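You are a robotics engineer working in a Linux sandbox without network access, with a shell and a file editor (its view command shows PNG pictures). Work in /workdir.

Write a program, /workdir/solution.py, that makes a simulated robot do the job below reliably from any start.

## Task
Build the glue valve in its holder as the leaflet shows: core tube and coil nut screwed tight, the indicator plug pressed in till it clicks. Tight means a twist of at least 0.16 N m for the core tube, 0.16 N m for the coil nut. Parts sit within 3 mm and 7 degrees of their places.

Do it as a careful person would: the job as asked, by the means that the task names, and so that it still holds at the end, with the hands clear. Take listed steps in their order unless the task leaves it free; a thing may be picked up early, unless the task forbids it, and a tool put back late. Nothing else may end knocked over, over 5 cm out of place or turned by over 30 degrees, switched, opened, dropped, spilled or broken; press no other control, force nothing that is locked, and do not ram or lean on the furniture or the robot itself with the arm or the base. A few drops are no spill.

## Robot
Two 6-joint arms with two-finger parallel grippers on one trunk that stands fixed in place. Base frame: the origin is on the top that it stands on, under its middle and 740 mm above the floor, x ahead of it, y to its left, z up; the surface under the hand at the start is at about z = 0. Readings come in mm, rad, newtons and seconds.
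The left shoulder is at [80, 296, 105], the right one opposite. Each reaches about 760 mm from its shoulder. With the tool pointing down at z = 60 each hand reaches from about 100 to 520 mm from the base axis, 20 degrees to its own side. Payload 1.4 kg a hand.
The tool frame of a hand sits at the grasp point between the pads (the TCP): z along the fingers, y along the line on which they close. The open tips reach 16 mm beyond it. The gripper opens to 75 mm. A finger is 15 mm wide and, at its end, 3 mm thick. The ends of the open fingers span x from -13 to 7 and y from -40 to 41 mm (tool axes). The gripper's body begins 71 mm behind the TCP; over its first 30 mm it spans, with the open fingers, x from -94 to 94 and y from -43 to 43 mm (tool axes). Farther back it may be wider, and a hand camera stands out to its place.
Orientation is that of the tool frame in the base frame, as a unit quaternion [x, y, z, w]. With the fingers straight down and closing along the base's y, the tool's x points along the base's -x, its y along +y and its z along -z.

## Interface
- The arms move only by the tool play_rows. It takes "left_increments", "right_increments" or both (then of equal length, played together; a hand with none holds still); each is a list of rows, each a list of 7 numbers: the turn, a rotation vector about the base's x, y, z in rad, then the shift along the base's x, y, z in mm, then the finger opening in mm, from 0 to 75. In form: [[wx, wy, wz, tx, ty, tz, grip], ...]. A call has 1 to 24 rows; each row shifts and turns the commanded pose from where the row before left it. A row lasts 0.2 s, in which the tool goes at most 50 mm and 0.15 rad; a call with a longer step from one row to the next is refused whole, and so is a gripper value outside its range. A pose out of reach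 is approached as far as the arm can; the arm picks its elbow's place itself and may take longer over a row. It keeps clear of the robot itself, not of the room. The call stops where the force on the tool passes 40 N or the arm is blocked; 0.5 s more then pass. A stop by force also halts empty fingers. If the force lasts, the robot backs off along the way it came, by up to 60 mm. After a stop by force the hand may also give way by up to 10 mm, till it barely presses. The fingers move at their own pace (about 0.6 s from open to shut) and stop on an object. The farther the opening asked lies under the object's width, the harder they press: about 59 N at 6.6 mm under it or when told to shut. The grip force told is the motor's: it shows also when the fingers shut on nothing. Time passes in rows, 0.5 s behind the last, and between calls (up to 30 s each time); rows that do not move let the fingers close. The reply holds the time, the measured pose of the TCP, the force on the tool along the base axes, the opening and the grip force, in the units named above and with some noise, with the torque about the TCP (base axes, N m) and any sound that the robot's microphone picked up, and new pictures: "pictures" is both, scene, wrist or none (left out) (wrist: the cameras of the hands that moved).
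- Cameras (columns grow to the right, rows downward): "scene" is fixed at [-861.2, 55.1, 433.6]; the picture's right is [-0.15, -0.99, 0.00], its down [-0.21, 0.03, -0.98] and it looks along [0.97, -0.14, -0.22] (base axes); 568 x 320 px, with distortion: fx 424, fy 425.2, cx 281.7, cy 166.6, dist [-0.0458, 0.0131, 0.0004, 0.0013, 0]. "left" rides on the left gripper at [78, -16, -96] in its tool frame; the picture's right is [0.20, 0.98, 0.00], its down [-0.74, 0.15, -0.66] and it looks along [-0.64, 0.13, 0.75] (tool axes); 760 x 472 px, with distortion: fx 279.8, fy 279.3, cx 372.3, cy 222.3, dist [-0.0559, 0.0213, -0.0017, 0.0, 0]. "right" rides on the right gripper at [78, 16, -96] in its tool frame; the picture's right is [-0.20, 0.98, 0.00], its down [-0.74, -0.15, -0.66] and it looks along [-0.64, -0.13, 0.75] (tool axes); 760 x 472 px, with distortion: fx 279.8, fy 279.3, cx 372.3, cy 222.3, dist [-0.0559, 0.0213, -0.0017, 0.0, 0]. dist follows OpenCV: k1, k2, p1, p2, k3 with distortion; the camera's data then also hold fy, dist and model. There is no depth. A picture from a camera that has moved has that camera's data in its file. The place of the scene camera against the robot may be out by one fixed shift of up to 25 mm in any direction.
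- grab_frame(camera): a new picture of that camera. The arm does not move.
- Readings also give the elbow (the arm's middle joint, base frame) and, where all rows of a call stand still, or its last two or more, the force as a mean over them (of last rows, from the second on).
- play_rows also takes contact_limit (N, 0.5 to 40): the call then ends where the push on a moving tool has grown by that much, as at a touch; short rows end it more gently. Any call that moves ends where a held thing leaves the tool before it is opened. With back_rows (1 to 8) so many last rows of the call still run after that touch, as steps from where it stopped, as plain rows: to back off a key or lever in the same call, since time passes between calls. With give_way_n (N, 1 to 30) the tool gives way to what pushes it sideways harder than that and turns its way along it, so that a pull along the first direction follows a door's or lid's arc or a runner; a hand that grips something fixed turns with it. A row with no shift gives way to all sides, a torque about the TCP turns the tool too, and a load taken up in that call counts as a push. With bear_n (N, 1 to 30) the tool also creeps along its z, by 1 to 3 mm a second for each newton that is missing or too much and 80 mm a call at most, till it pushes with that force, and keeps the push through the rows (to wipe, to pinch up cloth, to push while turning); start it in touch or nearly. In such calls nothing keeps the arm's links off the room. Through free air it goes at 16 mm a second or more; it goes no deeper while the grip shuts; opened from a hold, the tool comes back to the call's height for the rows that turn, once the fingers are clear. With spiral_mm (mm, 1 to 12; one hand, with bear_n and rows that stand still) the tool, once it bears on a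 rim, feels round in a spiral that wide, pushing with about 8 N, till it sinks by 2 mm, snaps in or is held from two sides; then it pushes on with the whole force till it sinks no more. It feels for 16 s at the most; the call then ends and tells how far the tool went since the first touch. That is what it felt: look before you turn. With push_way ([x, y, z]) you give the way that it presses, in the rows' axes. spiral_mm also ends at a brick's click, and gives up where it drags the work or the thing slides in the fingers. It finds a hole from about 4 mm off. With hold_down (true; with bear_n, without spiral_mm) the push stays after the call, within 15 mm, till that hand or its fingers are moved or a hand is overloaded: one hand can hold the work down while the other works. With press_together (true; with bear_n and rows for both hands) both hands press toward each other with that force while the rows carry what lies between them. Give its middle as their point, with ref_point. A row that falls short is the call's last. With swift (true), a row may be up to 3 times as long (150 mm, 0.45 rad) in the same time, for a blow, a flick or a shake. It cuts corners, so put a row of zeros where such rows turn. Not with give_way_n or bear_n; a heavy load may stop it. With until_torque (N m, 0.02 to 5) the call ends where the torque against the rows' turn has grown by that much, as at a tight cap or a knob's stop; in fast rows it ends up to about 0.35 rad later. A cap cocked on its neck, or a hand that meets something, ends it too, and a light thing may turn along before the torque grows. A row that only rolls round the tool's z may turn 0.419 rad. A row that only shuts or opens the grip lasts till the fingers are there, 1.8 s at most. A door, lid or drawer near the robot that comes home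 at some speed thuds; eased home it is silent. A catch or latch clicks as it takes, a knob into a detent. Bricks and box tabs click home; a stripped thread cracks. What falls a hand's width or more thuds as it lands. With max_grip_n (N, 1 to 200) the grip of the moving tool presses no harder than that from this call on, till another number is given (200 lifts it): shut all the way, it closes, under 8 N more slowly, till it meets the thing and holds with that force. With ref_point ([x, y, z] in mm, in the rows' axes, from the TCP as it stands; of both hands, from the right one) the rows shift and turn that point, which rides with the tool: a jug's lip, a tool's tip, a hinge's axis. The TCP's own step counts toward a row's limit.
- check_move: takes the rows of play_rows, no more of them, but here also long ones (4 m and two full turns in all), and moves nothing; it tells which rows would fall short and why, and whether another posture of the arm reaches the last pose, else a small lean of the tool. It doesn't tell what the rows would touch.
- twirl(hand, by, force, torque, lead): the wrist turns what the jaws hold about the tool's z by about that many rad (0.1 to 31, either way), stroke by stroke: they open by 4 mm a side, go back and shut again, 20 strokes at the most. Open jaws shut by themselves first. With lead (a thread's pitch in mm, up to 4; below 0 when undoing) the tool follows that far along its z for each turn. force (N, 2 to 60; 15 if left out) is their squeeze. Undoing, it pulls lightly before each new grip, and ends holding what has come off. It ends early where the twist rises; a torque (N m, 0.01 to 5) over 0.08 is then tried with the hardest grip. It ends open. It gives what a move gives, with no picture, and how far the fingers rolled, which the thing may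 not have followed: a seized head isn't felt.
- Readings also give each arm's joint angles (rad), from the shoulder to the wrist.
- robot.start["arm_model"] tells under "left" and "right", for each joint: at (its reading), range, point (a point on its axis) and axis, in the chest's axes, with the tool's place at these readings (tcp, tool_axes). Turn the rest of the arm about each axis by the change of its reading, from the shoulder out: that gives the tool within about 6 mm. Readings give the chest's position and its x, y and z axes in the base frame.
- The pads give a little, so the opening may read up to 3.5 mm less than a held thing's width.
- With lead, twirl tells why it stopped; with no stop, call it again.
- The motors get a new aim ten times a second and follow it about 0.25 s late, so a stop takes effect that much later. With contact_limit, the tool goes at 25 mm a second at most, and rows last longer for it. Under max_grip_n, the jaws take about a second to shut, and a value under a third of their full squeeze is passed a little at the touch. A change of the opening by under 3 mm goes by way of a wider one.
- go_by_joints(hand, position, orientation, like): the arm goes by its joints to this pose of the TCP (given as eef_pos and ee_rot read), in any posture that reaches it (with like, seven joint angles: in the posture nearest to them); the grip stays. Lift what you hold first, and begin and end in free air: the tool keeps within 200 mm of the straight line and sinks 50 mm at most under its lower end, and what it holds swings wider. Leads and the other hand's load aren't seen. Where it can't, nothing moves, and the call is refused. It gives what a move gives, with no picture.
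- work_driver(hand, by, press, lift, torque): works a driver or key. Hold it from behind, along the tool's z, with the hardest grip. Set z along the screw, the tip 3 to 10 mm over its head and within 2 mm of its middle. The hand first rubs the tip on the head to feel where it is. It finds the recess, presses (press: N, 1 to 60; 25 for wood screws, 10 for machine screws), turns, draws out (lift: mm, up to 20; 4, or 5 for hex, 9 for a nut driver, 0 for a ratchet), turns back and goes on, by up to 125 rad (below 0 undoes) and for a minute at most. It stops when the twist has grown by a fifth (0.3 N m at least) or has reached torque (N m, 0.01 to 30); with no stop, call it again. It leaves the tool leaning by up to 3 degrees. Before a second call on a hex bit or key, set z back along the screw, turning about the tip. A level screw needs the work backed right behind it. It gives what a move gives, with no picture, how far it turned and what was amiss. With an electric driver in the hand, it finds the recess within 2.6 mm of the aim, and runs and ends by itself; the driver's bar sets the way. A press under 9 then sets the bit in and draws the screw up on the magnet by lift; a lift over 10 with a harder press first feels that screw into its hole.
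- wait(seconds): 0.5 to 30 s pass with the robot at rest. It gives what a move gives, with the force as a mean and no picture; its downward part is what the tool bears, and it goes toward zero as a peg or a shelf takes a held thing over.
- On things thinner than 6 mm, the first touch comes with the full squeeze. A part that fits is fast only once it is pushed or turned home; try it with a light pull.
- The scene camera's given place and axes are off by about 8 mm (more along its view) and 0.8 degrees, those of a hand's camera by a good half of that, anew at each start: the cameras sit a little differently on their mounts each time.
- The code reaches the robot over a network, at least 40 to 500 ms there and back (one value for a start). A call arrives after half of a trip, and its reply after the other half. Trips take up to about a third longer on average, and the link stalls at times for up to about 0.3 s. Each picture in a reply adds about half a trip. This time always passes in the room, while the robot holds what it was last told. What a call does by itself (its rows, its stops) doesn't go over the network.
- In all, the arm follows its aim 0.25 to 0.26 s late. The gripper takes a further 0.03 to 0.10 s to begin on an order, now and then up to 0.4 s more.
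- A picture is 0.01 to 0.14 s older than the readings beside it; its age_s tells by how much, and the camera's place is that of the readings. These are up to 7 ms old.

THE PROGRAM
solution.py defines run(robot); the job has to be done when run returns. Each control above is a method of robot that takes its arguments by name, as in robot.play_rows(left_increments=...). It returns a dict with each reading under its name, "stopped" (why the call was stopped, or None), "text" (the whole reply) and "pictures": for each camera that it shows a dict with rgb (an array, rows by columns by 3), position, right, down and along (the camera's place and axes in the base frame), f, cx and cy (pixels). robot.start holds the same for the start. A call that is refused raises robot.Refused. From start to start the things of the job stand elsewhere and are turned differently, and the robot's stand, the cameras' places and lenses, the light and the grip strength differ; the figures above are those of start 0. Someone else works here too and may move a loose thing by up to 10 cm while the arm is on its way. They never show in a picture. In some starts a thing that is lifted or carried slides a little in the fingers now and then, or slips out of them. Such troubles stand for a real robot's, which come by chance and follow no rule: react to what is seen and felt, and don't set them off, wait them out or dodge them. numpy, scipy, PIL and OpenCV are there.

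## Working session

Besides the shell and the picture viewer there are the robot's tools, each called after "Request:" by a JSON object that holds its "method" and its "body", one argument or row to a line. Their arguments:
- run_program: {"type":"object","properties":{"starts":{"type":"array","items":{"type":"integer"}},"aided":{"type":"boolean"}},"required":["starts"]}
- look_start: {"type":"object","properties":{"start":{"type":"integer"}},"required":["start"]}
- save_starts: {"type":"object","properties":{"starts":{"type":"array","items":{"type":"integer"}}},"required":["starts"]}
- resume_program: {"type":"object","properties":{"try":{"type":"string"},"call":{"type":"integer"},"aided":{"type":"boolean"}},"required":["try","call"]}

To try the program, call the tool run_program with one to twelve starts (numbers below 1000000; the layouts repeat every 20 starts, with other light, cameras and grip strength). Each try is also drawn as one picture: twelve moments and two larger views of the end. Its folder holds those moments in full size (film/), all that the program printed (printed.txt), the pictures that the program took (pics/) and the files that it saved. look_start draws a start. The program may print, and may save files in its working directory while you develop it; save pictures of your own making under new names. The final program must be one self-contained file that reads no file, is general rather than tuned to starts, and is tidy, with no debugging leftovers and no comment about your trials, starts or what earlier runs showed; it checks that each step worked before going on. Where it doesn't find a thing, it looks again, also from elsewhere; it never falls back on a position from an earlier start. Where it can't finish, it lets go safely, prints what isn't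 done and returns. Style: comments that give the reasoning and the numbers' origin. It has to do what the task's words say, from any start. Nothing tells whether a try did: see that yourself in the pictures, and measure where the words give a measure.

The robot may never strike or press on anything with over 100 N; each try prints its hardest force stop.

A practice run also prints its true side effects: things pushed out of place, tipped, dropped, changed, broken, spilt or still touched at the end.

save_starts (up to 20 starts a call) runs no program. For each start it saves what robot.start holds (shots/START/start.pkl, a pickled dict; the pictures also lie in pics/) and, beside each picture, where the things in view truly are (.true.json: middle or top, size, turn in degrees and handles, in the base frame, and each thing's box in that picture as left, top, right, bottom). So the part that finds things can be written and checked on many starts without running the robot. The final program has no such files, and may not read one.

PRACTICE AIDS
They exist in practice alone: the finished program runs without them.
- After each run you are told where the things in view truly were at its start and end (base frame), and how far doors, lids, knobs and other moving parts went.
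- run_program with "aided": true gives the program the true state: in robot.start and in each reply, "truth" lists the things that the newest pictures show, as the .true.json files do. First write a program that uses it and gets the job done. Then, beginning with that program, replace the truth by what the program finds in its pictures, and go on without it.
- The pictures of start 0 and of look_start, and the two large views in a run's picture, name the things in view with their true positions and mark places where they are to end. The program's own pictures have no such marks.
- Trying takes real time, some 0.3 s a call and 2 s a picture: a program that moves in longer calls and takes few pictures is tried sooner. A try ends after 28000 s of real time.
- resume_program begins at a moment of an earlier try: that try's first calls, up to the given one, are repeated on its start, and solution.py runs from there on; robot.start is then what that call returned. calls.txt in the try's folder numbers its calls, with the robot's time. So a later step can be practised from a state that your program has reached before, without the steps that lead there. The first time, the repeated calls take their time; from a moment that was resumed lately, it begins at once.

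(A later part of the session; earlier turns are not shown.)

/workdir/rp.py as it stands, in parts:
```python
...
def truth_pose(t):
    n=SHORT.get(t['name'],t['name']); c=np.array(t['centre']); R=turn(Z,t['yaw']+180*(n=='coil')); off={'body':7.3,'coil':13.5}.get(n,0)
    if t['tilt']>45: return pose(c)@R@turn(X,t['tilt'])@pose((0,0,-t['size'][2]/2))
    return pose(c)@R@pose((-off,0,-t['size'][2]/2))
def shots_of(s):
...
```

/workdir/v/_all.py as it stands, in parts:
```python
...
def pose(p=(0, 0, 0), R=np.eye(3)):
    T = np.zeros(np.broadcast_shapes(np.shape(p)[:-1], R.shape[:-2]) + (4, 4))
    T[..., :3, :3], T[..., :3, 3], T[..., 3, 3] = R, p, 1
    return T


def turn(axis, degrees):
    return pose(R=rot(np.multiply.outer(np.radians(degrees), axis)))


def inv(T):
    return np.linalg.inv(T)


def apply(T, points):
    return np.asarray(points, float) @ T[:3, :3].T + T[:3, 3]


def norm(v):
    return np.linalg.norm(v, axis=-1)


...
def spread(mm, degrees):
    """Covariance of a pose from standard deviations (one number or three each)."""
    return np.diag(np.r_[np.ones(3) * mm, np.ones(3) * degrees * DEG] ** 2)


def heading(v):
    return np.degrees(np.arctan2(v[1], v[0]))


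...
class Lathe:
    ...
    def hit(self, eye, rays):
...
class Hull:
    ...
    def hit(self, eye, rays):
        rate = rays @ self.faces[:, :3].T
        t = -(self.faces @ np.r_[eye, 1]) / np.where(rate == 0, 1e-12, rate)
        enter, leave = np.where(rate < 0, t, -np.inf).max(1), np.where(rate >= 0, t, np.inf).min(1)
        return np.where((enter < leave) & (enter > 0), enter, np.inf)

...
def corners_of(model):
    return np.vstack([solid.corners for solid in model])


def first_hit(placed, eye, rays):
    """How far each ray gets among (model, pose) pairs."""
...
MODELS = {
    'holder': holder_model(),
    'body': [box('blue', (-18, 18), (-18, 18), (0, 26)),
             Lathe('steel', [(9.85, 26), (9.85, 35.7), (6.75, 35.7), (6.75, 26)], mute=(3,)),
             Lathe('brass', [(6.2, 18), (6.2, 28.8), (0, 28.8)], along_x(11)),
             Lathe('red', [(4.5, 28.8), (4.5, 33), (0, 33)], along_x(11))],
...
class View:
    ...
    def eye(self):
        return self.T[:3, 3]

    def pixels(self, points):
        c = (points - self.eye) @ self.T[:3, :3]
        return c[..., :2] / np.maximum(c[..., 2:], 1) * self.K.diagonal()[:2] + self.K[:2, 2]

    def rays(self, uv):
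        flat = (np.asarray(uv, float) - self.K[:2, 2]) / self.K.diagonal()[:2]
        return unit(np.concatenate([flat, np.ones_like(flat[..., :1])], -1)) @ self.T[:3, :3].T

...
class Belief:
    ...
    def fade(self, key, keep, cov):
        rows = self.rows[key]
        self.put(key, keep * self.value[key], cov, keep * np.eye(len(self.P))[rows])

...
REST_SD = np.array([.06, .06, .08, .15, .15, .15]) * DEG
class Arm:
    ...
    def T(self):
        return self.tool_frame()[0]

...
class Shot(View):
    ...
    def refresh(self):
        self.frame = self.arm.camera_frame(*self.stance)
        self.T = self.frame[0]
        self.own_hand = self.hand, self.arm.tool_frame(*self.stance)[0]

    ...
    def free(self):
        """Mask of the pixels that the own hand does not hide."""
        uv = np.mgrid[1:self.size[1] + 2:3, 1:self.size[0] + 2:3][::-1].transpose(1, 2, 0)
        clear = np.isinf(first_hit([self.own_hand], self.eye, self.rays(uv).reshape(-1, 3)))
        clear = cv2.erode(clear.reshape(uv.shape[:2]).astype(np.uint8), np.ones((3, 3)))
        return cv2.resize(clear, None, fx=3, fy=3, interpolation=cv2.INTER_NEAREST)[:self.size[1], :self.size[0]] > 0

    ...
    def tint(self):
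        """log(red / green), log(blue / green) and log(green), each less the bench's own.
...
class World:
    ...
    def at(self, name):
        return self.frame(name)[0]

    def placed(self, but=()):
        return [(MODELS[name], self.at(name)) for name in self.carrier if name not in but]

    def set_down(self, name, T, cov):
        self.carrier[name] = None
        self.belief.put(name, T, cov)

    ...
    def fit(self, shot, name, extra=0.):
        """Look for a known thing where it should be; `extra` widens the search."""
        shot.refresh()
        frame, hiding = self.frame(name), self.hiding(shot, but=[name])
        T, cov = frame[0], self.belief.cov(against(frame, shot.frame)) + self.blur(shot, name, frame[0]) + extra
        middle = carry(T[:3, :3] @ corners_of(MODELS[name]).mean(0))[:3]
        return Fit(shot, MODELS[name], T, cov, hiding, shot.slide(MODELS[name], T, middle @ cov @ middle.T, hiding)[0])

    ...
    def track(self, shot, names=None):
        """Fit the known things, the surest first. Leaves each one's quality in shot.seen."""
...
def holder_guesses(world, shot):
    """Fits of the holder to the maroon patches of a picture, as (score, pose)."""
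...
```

View /workdir/v/a.png

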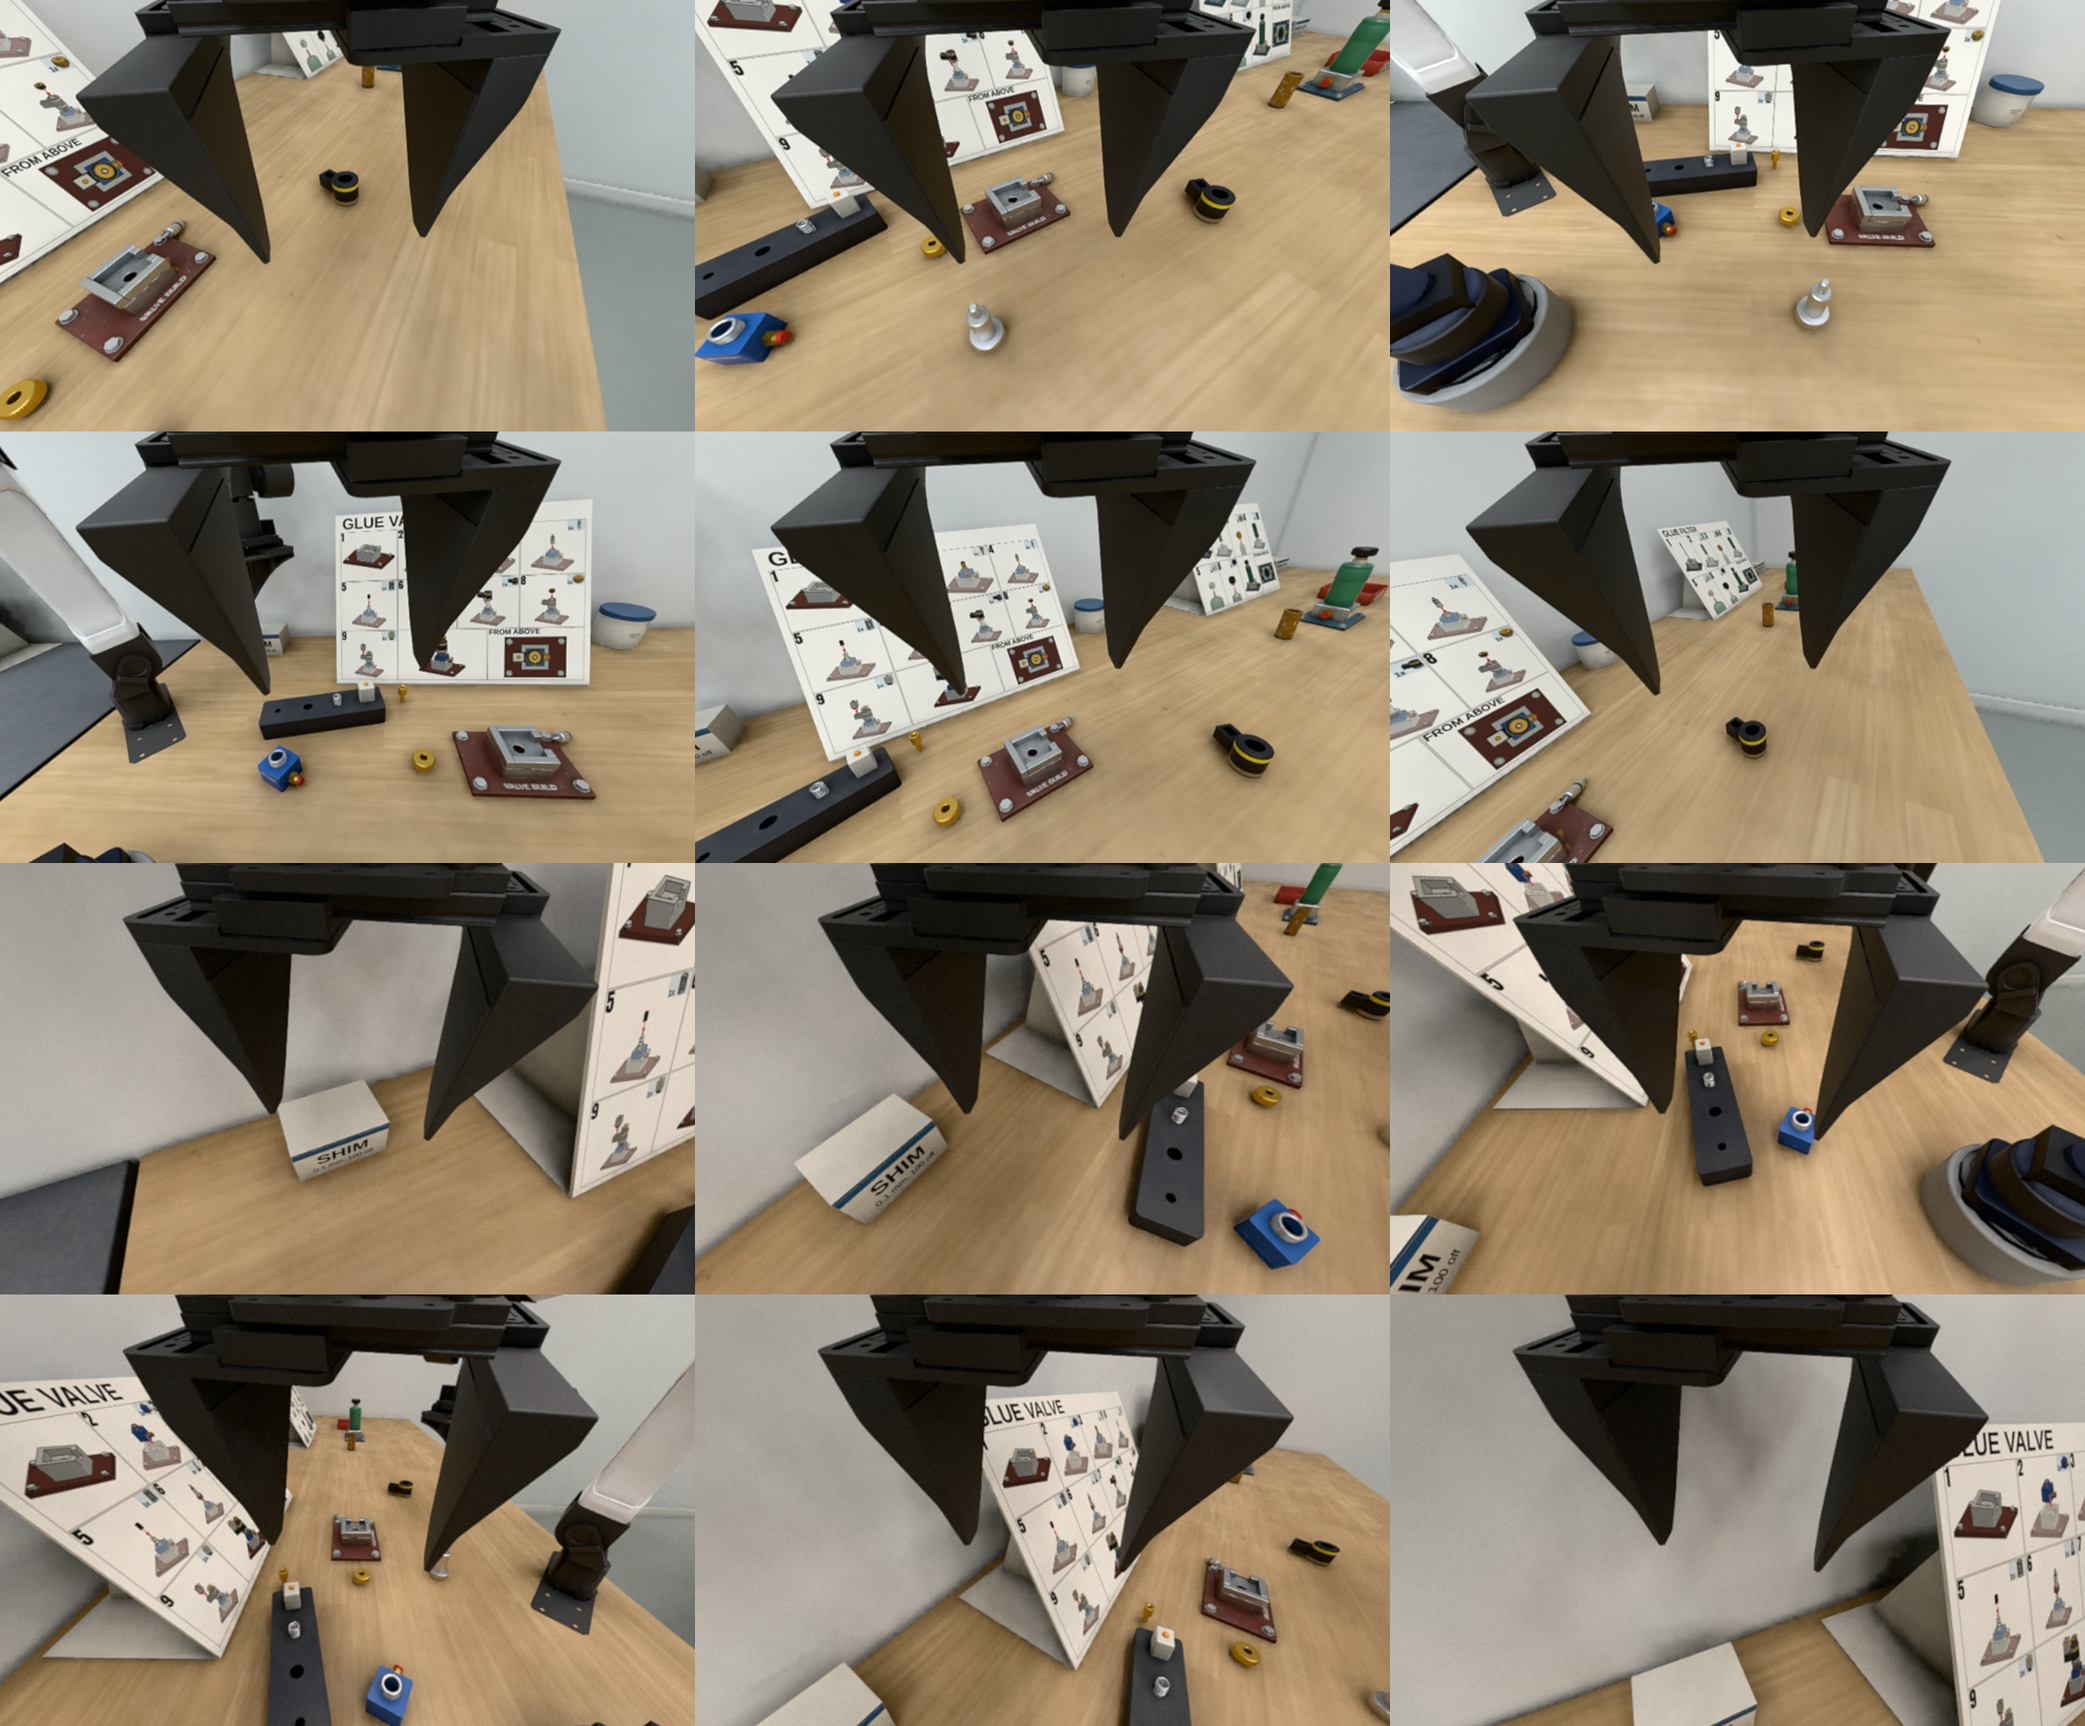

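```bash
cd /workdir; cat > w9.py <<'E'
from rp import *
from multiprocessing import Pool
def one(s):
    W,shots,TR=shots_of(s); D=collections.defaultdict(list)
    G=[(*x[0],sh) for sh in shots if (x:=holder_guesses(W,sh))]; sc,fit,sh0=max(G,key=lambda g:g[0]); T=fit.T
    sight=T[:3,3]-sh0.eye; p=sh0.eye+sight*sh0.eye[2]/-sight[2]
    W.set_down('holder',pose(p)@turn(Z,heading(T[:,0])),spread((30,30,.05),(.05,.05,8)))
    order=[sh0]+sorted([x for x in shots if x is not sh0],key=lambda x:(x.arm is not sh0.arm,norm(x.eye-p)))
    for sh in order: W.belief.fade((sh.arm.name,'rest'),0,np.diag(REST_SD**2)); W.track(sh)
    for n,t in TR.items():
        if n in MODELS: W.set_down(n,truth_pose(t),spread((4,4,.2),(.3,.3,2)))
    for sh in order: W.belief.fade((sh.arm.name,'rest'),0,np.diag(REST_SD**2)); W.track(sh,[n for n in W.carrier if n!='holder'])
    for sh in shots:
        sh.refresh(); raw=np.log(sh.rgb.astype(np.float32)+6); ref=np.median((np.dstack([raw[...,0]-raw[...,1],raw[...,2]-raw[...,1],raw[...,1]])-sh.tint).reshape(-1,3),0)
        if 'holder' in sh.seen and sh.seen['holder'].quality>.4: D['REF'].append(ref[None])
        for n,f in sh.seen.items():
            if f.quality<.4 or f.count<40: continue
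            c=sh.pixels(apply(f.T,corners_of(MODELS[n]))); lo,hi=np.clip(c.min(0)-6,0,sh.size-1).astype(int),np.clip(c.max(0)+6,0,sh.size-1).astype(int)
            uv=np.mgrid[lo[0]:hi[0],lo[1]:hi[1]].reshape(2,-1).T; uv=uv[np.random.permutation(len(uv))[:1500]]; rays=sh.rays(uv); B=inv(f.T)
            H=np.array([x.hit(apply(B,sh.eye),rays@f.T[:3,:3]) for x in MODELS[n]]); o=first_hit([sh.own_hand]+W.placed(but=[n]),sh.eye,rays); t=sh.tint[uv[:,1],uv[:,0]]
            for k,x in enumerate(MODELS[n]): D[n+':'+x.paint].append(t[(H.argmin(0)==k)&(H.min(0)<o)])
            D['around'].append(t[np.isinf(H.min(0))&np.isinf(o)&sh.free[uv[:,1],uv[:,0]]][:200])
    return s,{k:np.vstack(v) for k,v in D.items()},{n:W.at(n) for n in W.carrier}
if __name__=='__main__':
    R=Pool(2).map(one,range(20)); pickle.dump(R,open('v/tints.pkl','wb'))
    for k in sorted({k for r in R for k in r[1]}):
        a=np.vstack([r[1][k] for r in R if k in r[1]]); print(f'{k:14s}',len(a),*[np.percentile(a[:,j],[3,15,50,85,97]) for j in range(3)])
E
OMP_NUM_THREADS=1 OPENBLAS_NUM_THREADS=1 timeout 560 python3 w9.py
```

```text
REF            193 [0.1  0.12 0.15 0.2  0.22] [-0.37 -0.33 -0.28 -0.24 -0.21] [4.9  4.96 5.04 5.17 5.3 ]
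around         106178 [-0.06 -0.01  0.    0.02  0.09] [-0.14 -0.03 -0.    0.02  0.14] [-0.8  -0.27 -0.05  0.05  0.13]
body:blue      27252 [-1.08 -0.93 -0.66 -0.23 -0.03] [0.16 0.49 0.77 0.83 0.89] [-1.83 -1.31 -0.65 -0.39 -0.2 ]
body:brass     1789 [-0.25 -0.    0.06  0.2   0.61] [-1.41 -0.96 -0.41 -0.    0.49] [-1.3  -0.92 -0.45 -0.09  0.15]
body:red       733 [0.16 0.33 0.69 1.03 1.23] [-0.95 -0.56 -0.17  0.01  0.13] [-1.67 -1.39 -0.89 -0.46 -0.12]
body:steel     7677 [-1.27 -0.68 -0.21 -0.16 -0.13] [0.26 0.3  0.36 0.75 0.95] [-1.96 -1.41 -0.37  0.02  0.24]
coil:black     21332 [-0.27 -0.2  -0.11  0.14  0.24] [-1.07 -0.54  0.26  0.38  0.48] [-3.12 -2.37 -1.35 -0.82 -0.49]
coil:steel     1005 [0.02 0.03 0.06 0.09 0.15] [-0.58 -0.38 -0.23 -0.13 -0.07] [-1.47 -0.96 -0.73 -0.56 -0.47]
coil:yellow    1187 [-0.05 -0.02  0.01  0.04  0.08] [-1.35 -1.23 -1.05 -0.73 -0.2 ] [-1.41 -0.82 -0.44 -0.22 -0.11]
holder:maroon  62516 [-0.12  0.    0.23  0.36  0.49] [-0.41 -0.04  0.13  0.21  0.27] [-1.65 -1.19 -0.88 -0.22  0.03]
holder:steel   56083 [-0.24 -0.19 -0.03  0.27  0.45] [-0.19  0.01  0.19  0.29  0.32] [-1.63 -1.19 -0.54 -0.03  0.11]
needle:black   621 [-0.19 -0.17 -0.12 -0.    0.05] [-0.15 -0.01  0.21  0.3   0.33] [-1.11 -0.8  -0.39  0.03  0.35]
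needle:steel   7264 [-0.18 -0.16 -0.11 -0.01  0.04] [-0.1   0.02  0.2   0.28  0.32] [-0.74 -0.41 -0.08  0.25  0.44]
nozzle:brass   5617 [0.01 0.04 0.13 0.21 0.24] [-1.8  -1.56 -0.78 -0.32 -0.11] [-1.06 -0.6  -0.39 -0.1   0.14]
nut:brass      15868 [0.01 0.03 0.05 0.19 0.25] [-1.63 -1.19 -0.56 -0.39 -0.19] [-1.28 -0.59 -0.15  0.05  0.29]Traceback (most recent call last):
  File "/workdir/w9.py", line 27, in <module>
    a=np.vstack([r[1][k] for r in R if k in r[1]]); print(f'{k:14s}',len(a),*[np.percentile(a[:,j],[3,15,50,85,97]) for j in range(3)])
                                                                              ~~~~~~~~~~~~~^^^^^^^^^^^^^^^^^^^^^^^^
    return _quantile_unchecked(
        a, q, axis, out, overwrite_input, method, keepdims, weights)
    return _ureduce(a,
                    func=_quantile_ureduce_func,
    ...<5 lines>...
                    overwrite_input=overwrite_input,
                    method=method)
    r = func(a, **kwargs)
    result = _quantile(arr,
                       quantiles=q,
    ...<2 lines>...
                       out=out,
                       weights=wgt)
    slices_having_nans = np.isnan(arr[-1, ...])
                                  ~~~^^^^^^^^^
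IndexError: index -1 is out of bounds for axis 0 with size 0
```

```bash
cd /workdir && ls && wc -l src/*.py dev/*.py && cat src/a_head.py src/b_solids.py src/c_models.py
```

```text
b.sh
dev
ld.py
lib.py
m.sh
mk.py
mont.py
obs.py
pics
rp.py
runs
shapes.py
shots
solution.py
src
start0
t1.py
t10.py
t11.py
t2.py
t3.py
t4.py
t5.py
t6.py
t7.py
t8.py
t9.py
tab.py
u1.py
u10.py
u11.py
u12.py
u13.py
u14.py
u15.py
u16.py
u2.py
u3.py
u4.py
u5.py
u6.py
u7.py
u8.py
u9.py
v
w1.py
w2.py
w3.py
w4.py
w5.py
w6.py
w7.py
w8.py
w9.py
    98 src/a_head.py
   110 src/b_solids.py
    74 src/c_models.py
   127 src/d_view.py
    76 src/e_links.py
   141 src/f_belief.py
   179 src/g_world.py
    26 src/h_find.py
    65 src/i_room.py
   188 src/j_motion.py
   179 src/k_plan.py
   116 src/l_handle.py
   133 src/m_build.py
    32 dev/base0.py
    67 dev/base1.py
    73 dev/common.py
    16 dev/e1.py
    11 dev/e2.py
    26 dev/e3.py
   222 dev/geo.py
    33 dev/kin.py
    15 dev/log.py
    14 dev/steps.py
  2021 total
"""Build the glue valve in its holder with two soft arms and their hand cameras.

Units are mm, rad and N; a pose is a 4 x 4 matrix; a small change of a pose is a
shift of its origin followed by a rotation vector (six numbers).
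"""
import collections
import contextlib
import functools
import itertools

import cv2
import numpy as np
from scipy.spatial import ConvexHull

HANDS = ('right', 'left')
DEG = np.pi / 180
X, Y, Z = np.eye(3)


class Trouble(Exception):
    """A step did not work out; the text says what was seen or felt."""


# ---------------------------------------------------------------- poses

def skew(v):
    return np.cross(np.eye(3), np.asarray(v, float)[..., None, :])


def rot(v):
    """Rotation matrix of a rotation vector, or of a stack of them."""
    K = skew(v)
    a = np.linalg.norm(v, axis=-1)[..., None, None]
    return np.eye(3) + np.sinc(a / np.pi) * K + np.sinc(a / 2 / np.pi) ** 2 / 2 * K @ K


def rotvec(T):
    return cv2.Rodrigues(np.ascontiguousarray(T[:3, :3]))[0].ravel()


def pose(p=(0, 0, 0), R=np.eye(3)):
    T = np.zeros(np.broadcast_shapes(np.shape(p)[:-1], R.shape[:-2]) + (4, 4))
    T[..., :3, :3], T[..., :3, 3], T[..., 3, 3] = R, p, 1
    return T


def turn(axis, degrees):
    return pose(R=rot(np.multiply.outer(np.radians(degrees), axis)))


def inv(T):
    return np.linalg.inv(T)


def apply(T, points):
    return np.asarray(points, float) @ T[:3, :3].T + T[:3, 3]


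def norm(v):
    return np.linalg.norm(v, axis=-1)


def unit(v):
    return v / np.maximum(norm(v), 1e-12)[..., None]


def nudge(T, change):
    return pose(T[:3, 3] + change[:3], rot(change[3:]) @ T[:3, :3])


def change_to(T, start):
    """The change that nudges `start` to T."""
    return np.r_[T[:3, 3] - start[:3, 3], rotvec(T[:3, :3] @ start[:3, :3].T)]


def carry(lever):
    """Maps the change of a pose to that of a point fixed to it, `lever` away."""
    M = np.eye(6)
    M[:3, 3:] = -skew(lever)
    return M


def twice(T):
    """Turns both halves of a change by the rotation of T."""
    return np.kron(np.eye(2), T[:3, :3])


def spread(mm, degrees):
    """Covariance of a pose from standard deviations (one number or three each)."""
    return np.diag(np.r_[np.ones(3) * mm, np.ones(3) * degrees * DEG] ** 2)


def heading(v):
    return np.degrees(np.arctan2(v[1], v[0]))


def angle_between(u, v):
    return np.degrees(np.arccos(np.clip(unit(u) @ unit(v), -1, 1)))


# ---------------------------------------------------------------- solids
# A model is a list of solids. Each solid tells the edges that an eye sees of it,
# where rays hit it, and how far points are from it.

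class Lathe:
    """A turned solid: (radius, height) points, up the outside and then inward."""

    def __init__(self, paint, profile, T=np.eye(4), mute=()):
        self.paint, self.profile, self.T, self.back = paint, np.array(profile, float), T, inv(T)
        self.rings = [p for i, p in enumerate(self.profile) if p[0] > .5 and i not in mute]
        (r0, z0), (r1, z1) = self.profile[:-1].T, self.profile[1:].T
        self.bands = np.array([r0, z0, r1, z1])
        self.walls = self.bands[:, z1 > z0] if (z1 > z0).any() else self.bands
        r, z = r0.max(), self.profile[:, 1]
        self.corners = apply(T, list(itertools.product((-r, r), (-r, r), (z.min(), z.max()))))

    def edges(self, eye, gap):
        eye = apply(self.back, eye)
        points, ways = [np.zeros((0, 3))], [np.zeros((0, 3))]
        for r, z in self.rings:
            a = np.linspace(0, 2 * np.pi, max(8, int(2 * np.pi * r / gap)), endpoint=False)
            points.append(np.c_[r * np.cos(a), r * np.sin(a), z + 0 * a])
            ways.append(np.c_[-np.sin(a), np.cos(a), 0 * a])
        for r0, z0, r1, z1 in self.walls.T:
            if z1 - z0 < .9:
                continue
            # A cone's outline lies where its tangent plane passes through the eye.
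            c = (r0 + (r1 - r0) * (eye[2] - z0) / (z1 - z0)) / max(norm(eye[:2]), 1e-6)
            for a in np.arctan2(eye[1], eye[0]) + np.arccos(c) * np.array([1, -1]) if abs(c) < 1 else ():
                out = np.array([np.cos(a), np.sin(a), 0])
                add_line(points, ways, r0 * out + z0 * Z, r1 * out + z1 * Z, gap)
        return apply(self.T, np.vstack(points)), np.vstack(ways) @ self.T[:3, :3].T

    def hit(self, eye, rays):
        e, d = apply(self.back, eye), rays @ self.T[:3, :3]
        r0, z0, r1, z1 = self.bands[:, :, None]
        rise = np.where(z1 == z0, 1e-3, z1 - z0)
        slope = (r1 - r0) / rise
        u, w = r0 + slope * (e[2] - z0), slope * d[:, 2]
        a, b, c = d[:, 0] ** 2 + d[:, 1] ** 2 - w * w, d[:, :2] @ e[:2] - u * w, e[:2] @ e[:2] - u * u
        with np.errstate(all='ignore'):
            t = (np.sqrt(b * b - a * c) * [[[1]], [[-1]]] - b) / a
            share = (e[2] + t * d[:, 2] - z0) / rise
            return np.where((share >= 0) & (share <= 1) & (t > 0), t, np.inf).min((0, 1))

    def distance(self, points):
        p = apply(self.back, points)
        r0, z0, r1, z1 = self.walls[:, :, None]
        aside, along = norm(p[:, :2]) - np.maximum(r0, r1), np.maximum(z0 - p[:, 2], p[:, 2] - z1)
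        outside = np.hypot(np.maximum(aside, 0), np.maximum(along, 0))
        return (outside + np.minimum(np.maximum(aside, along), 0)).min(0)


class Hull:
    """A convex solid. `lines` is 'all', 'outline' or None: the edges that show."""

    def __init__(self, paint, corners, lines='all'):
        self.paint, self.corners, self.lines = paint, np.array(corners, float), lines
        hull = ConvexHull(self.corners)
        self.faces = hull.equations
        self.creases = sorted(
            (*sorted(np.delete(corner_ids, k)), f, g)
            for f, (corner_ids, beside) in enumerate(zip(hull.simplices, hull.neighbors))
            for k, g in enumerate(beside) if g > f and self.faces[f, :3] @ self.faces[g, :3] < .9999)

    def edges(self, eye, gap):
        points, ways = [np.zeros((0, 3))], [np.zeros((0, 3))]
        front = self.faces @ np.r_[eye, 1] > 0
        for i, j, f, g in self.creases if self.lines else ():
            if front[f] != front[g] or front[f] and self.lines == 'all':
                add_line(points, ways, self.corners[i], self.corners[j], gap)
        return np.vstack(points), np.vstack(ways)

    def hit(self, eye, rays):
        rate = rays @ self.faces[:, :3].T
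        t = -(self.faces @ np.r_[eye, 1]) / np.where(rate == 0, 1e-12, rate)
        enter, leave = np.where(rate < 0, t, -np.inf).max(1), np.where(rate >= 0, t, np.inf).min(1)
        return np.where((enter < leave) & (enter > 0), enter, np.inf)

    def distance(self, points):
        return (points @ self.faces[:, :3].T + self.faces[:, 3]).max(1)


def add_line(points, ways, a, b, gap):
    n = int(norm(b - a) / gap + .5)
    points.append(a + np.outer((np.arange(n) + .5) / max(n, 1), b - a))
    ways.append(np.tile(unit(b - a), (n, 1)))


def box(paint, x, y, z, lines='all'):
    return Hull(paint, list(itertools.product(x, y, z)), lines)


def corners_of(model):
    return np.vstack([solid.corners for solid in model])


def first_hit(placed, eye, rays):
    """How far each ray gets among (model, pose) pairs."""
    reach = np.full(len(rays), np.inf)
    for model, T in placed:
        e, d = apply(inv(T), eye), rays @ T[:3, :3]
        corners = corners_of(model)
        middle = (corners.min(0) + corners.max(0)) / 2
        near = norm(np.cross(d, middle - e)) < norm(corners - middle).max()
        for solid in model if near.any() else ():
            reach[near] = np.minimum(reach[near], solid.hit(e, d[near]))
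    return reach


# ---------------------------------------------------------------- the things' shapes
# Measured in close pictures. A part's origin is the middle of its lower end, z is its axis as
# it sits in the valve, and x points to the red inlet or the socket.

def holder_model(g=(62, 44, 27, 6.7, 24.5, 35.8, 18.9, 8.9, 52.2, 34.1, 7.1, 1.75, 6)):
    a, b, c, plate, floor, top, pocket, notch, bolt_x, bolt_y, washer, thick, hole = g
    model = [box('maroon', (-a, a), (-b, b), (0, plate)),
             box('steel', (-c, c), (-c, c), (plate, floor)),
             box('steel', (-c, -pocket), (-c, c), (floor, top)),
             Lathe('steel', [(hole, floor + .1), (0, floor + .1)])]
    for s in (1, -1):
        model += [box('steel', (-pocket, c), (s * pocket, s * c), (floor, top)),
                  box('steel', (pocket, c), (s * notch, s * pocket), (floor, top))]
        for x in (bolt_x, -bolt_x):
            T = pose((x, s * bolt_y, plate))
            model += [Lathe('steel', [(washer, 0), (washer, thick), (0, thick)], T, mute=(0,)),
                      Lathe('steel', [(4.7, thick), (4.7, thick + 4), (0, thick + 4)], T, mute=(0, 1))]
    return model


PAD = np.array([2.3, 0, 10])        # the middle of a pad's end, in the tool frame


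@functools.lru_cache(100)
def hand_model(opening):
    """The fingers, their rail and the motor, in the tool frame."""
    model = [box('black', (-72, -10), (-64, 64), (-84, -60), None),
             box('black', (-78, -8), (-43, 43), (-130, -84), None)]
    for s in (1, -1):
        tip = [(7.2, 3.2, 16.2), (7.2, -.2, 16.2), (-2.7, -.5, 13.8), (-2.7, 2.6, 13.8)]
        knee = [(7.4, 6.2, -8), (7.4, 0, -8), (-21.6, -.3, -8), (-21.6, 3, -8)]
        root = [(7.4, 26, -58), (7.4, 3.5, -58), (-62, 1.4, -58), (-62, 10, -58)]
        model += [Hull('black', (np.array(ends + knee) + Y * opening / 2) * [1, s, 1], 'outline')
                  for ends in (tip, root)]
    return model


def along_x(height):
    return pose((0, 0, height)) @ turn(Y, 90)


def band(paint, radius, low, high):
    return Lathe(paint, [(radius + .05, low), (radius + .05, high)])


MODELS = {
    'holder': holder_model(),
    'body': [box('blue', (-18, 18), (-18, 18), (0, 26)),
             Lathe('steel', [(9.85, 26), (9.85, 35.7), (6.75, 35.7), (6.75, 26)], mute=(3,)),
             Lathe('brass', [(6.2, 18), (6.2, 28.8), (0, 28.8)], along_x(11)),
             Lathe('red', [(4.5, 28.8), (4.5, 33), (0, 33)], along_x(11))],
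    'nozzle': [Lathe('brass', [(0, 0), (.85, 0), (3.6, 8.3), (3.6, 20.5), (6.45, 20.8), (6.45, 34), (3.85, 34), (0, 26)],
                     mute=(2, 3))],
    'needle': [Lathe('steel', [(0, 0), (.6, 0), (1.1, 2), (1.1, 14.3), (6.3, 14.8), (6.3, 40), (2.9, 40), (2.9, 48), (0, 48)],
                     mute=(2, 3)),
               band('black', 6.3, 30.1, 32.8)],
    'spring': [Lathe('steel', [(6, 0), (6, 18), (4.4, 18), (4.4, 0)], mute=(0, 3))],
    'tube': [Lathe('steel', [(0, 0), (15, 0), (15, 13), (14.5, 13.9), (9, 13.9), (9, 48.7), (7.9, 50.2), (4, 50.2),
                             (4, 63.1), (2.9, 65), (0, 65)], mute=(3,))],
    'coil': [Lathe('black', [(0, 0), (17.9, 0), (17.9, 35.8), (9.5, 35.8), (9.5, 0)], mute=(4,)),
             band('yellow', 17.9, 27.6, 33.1), band('steel', 17.9, 2, 8.6),
             box('black', (14, 44.8), (-10.9, 10.9), (6.3, 26)),
             box('black', (24.8, 40.8), (-5.5, 5.5), (25, 26.05))],
    'nut': [Lathe('brass', [(0, 0), (10, 0), (10, 5.3), (13.1, 5.6), (13.1, 15), (12.3, 16), (4.6, 16), (4.6, 0)],
                  mute=(1, 2, 7))],
    'plug': [box('cream', (-10.8, 10.8), (-8.9, 8.9), (9, 32.8)),
             Lathe('orange', [(3.2, 32.8), (3.2, 35), (0, 35)], mute=(1,)),
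             box('black', (-7.5, 7.5), (-5, 5), (0, 9))],
    'rack': [box('black', (-90, 90), (-26, 26), (0, 30))],
    'leaflet': [Hull('paper', [(x, y, z) for x in (-210, 210) for y, z in ((-96, 0), (40, 265), (96, 0))])],
}
PARTS = ('body', 'nozzle', 'needle', 'spring', 'tube', 'coil', 'nut', 'plug')     # the leaflet's order
```

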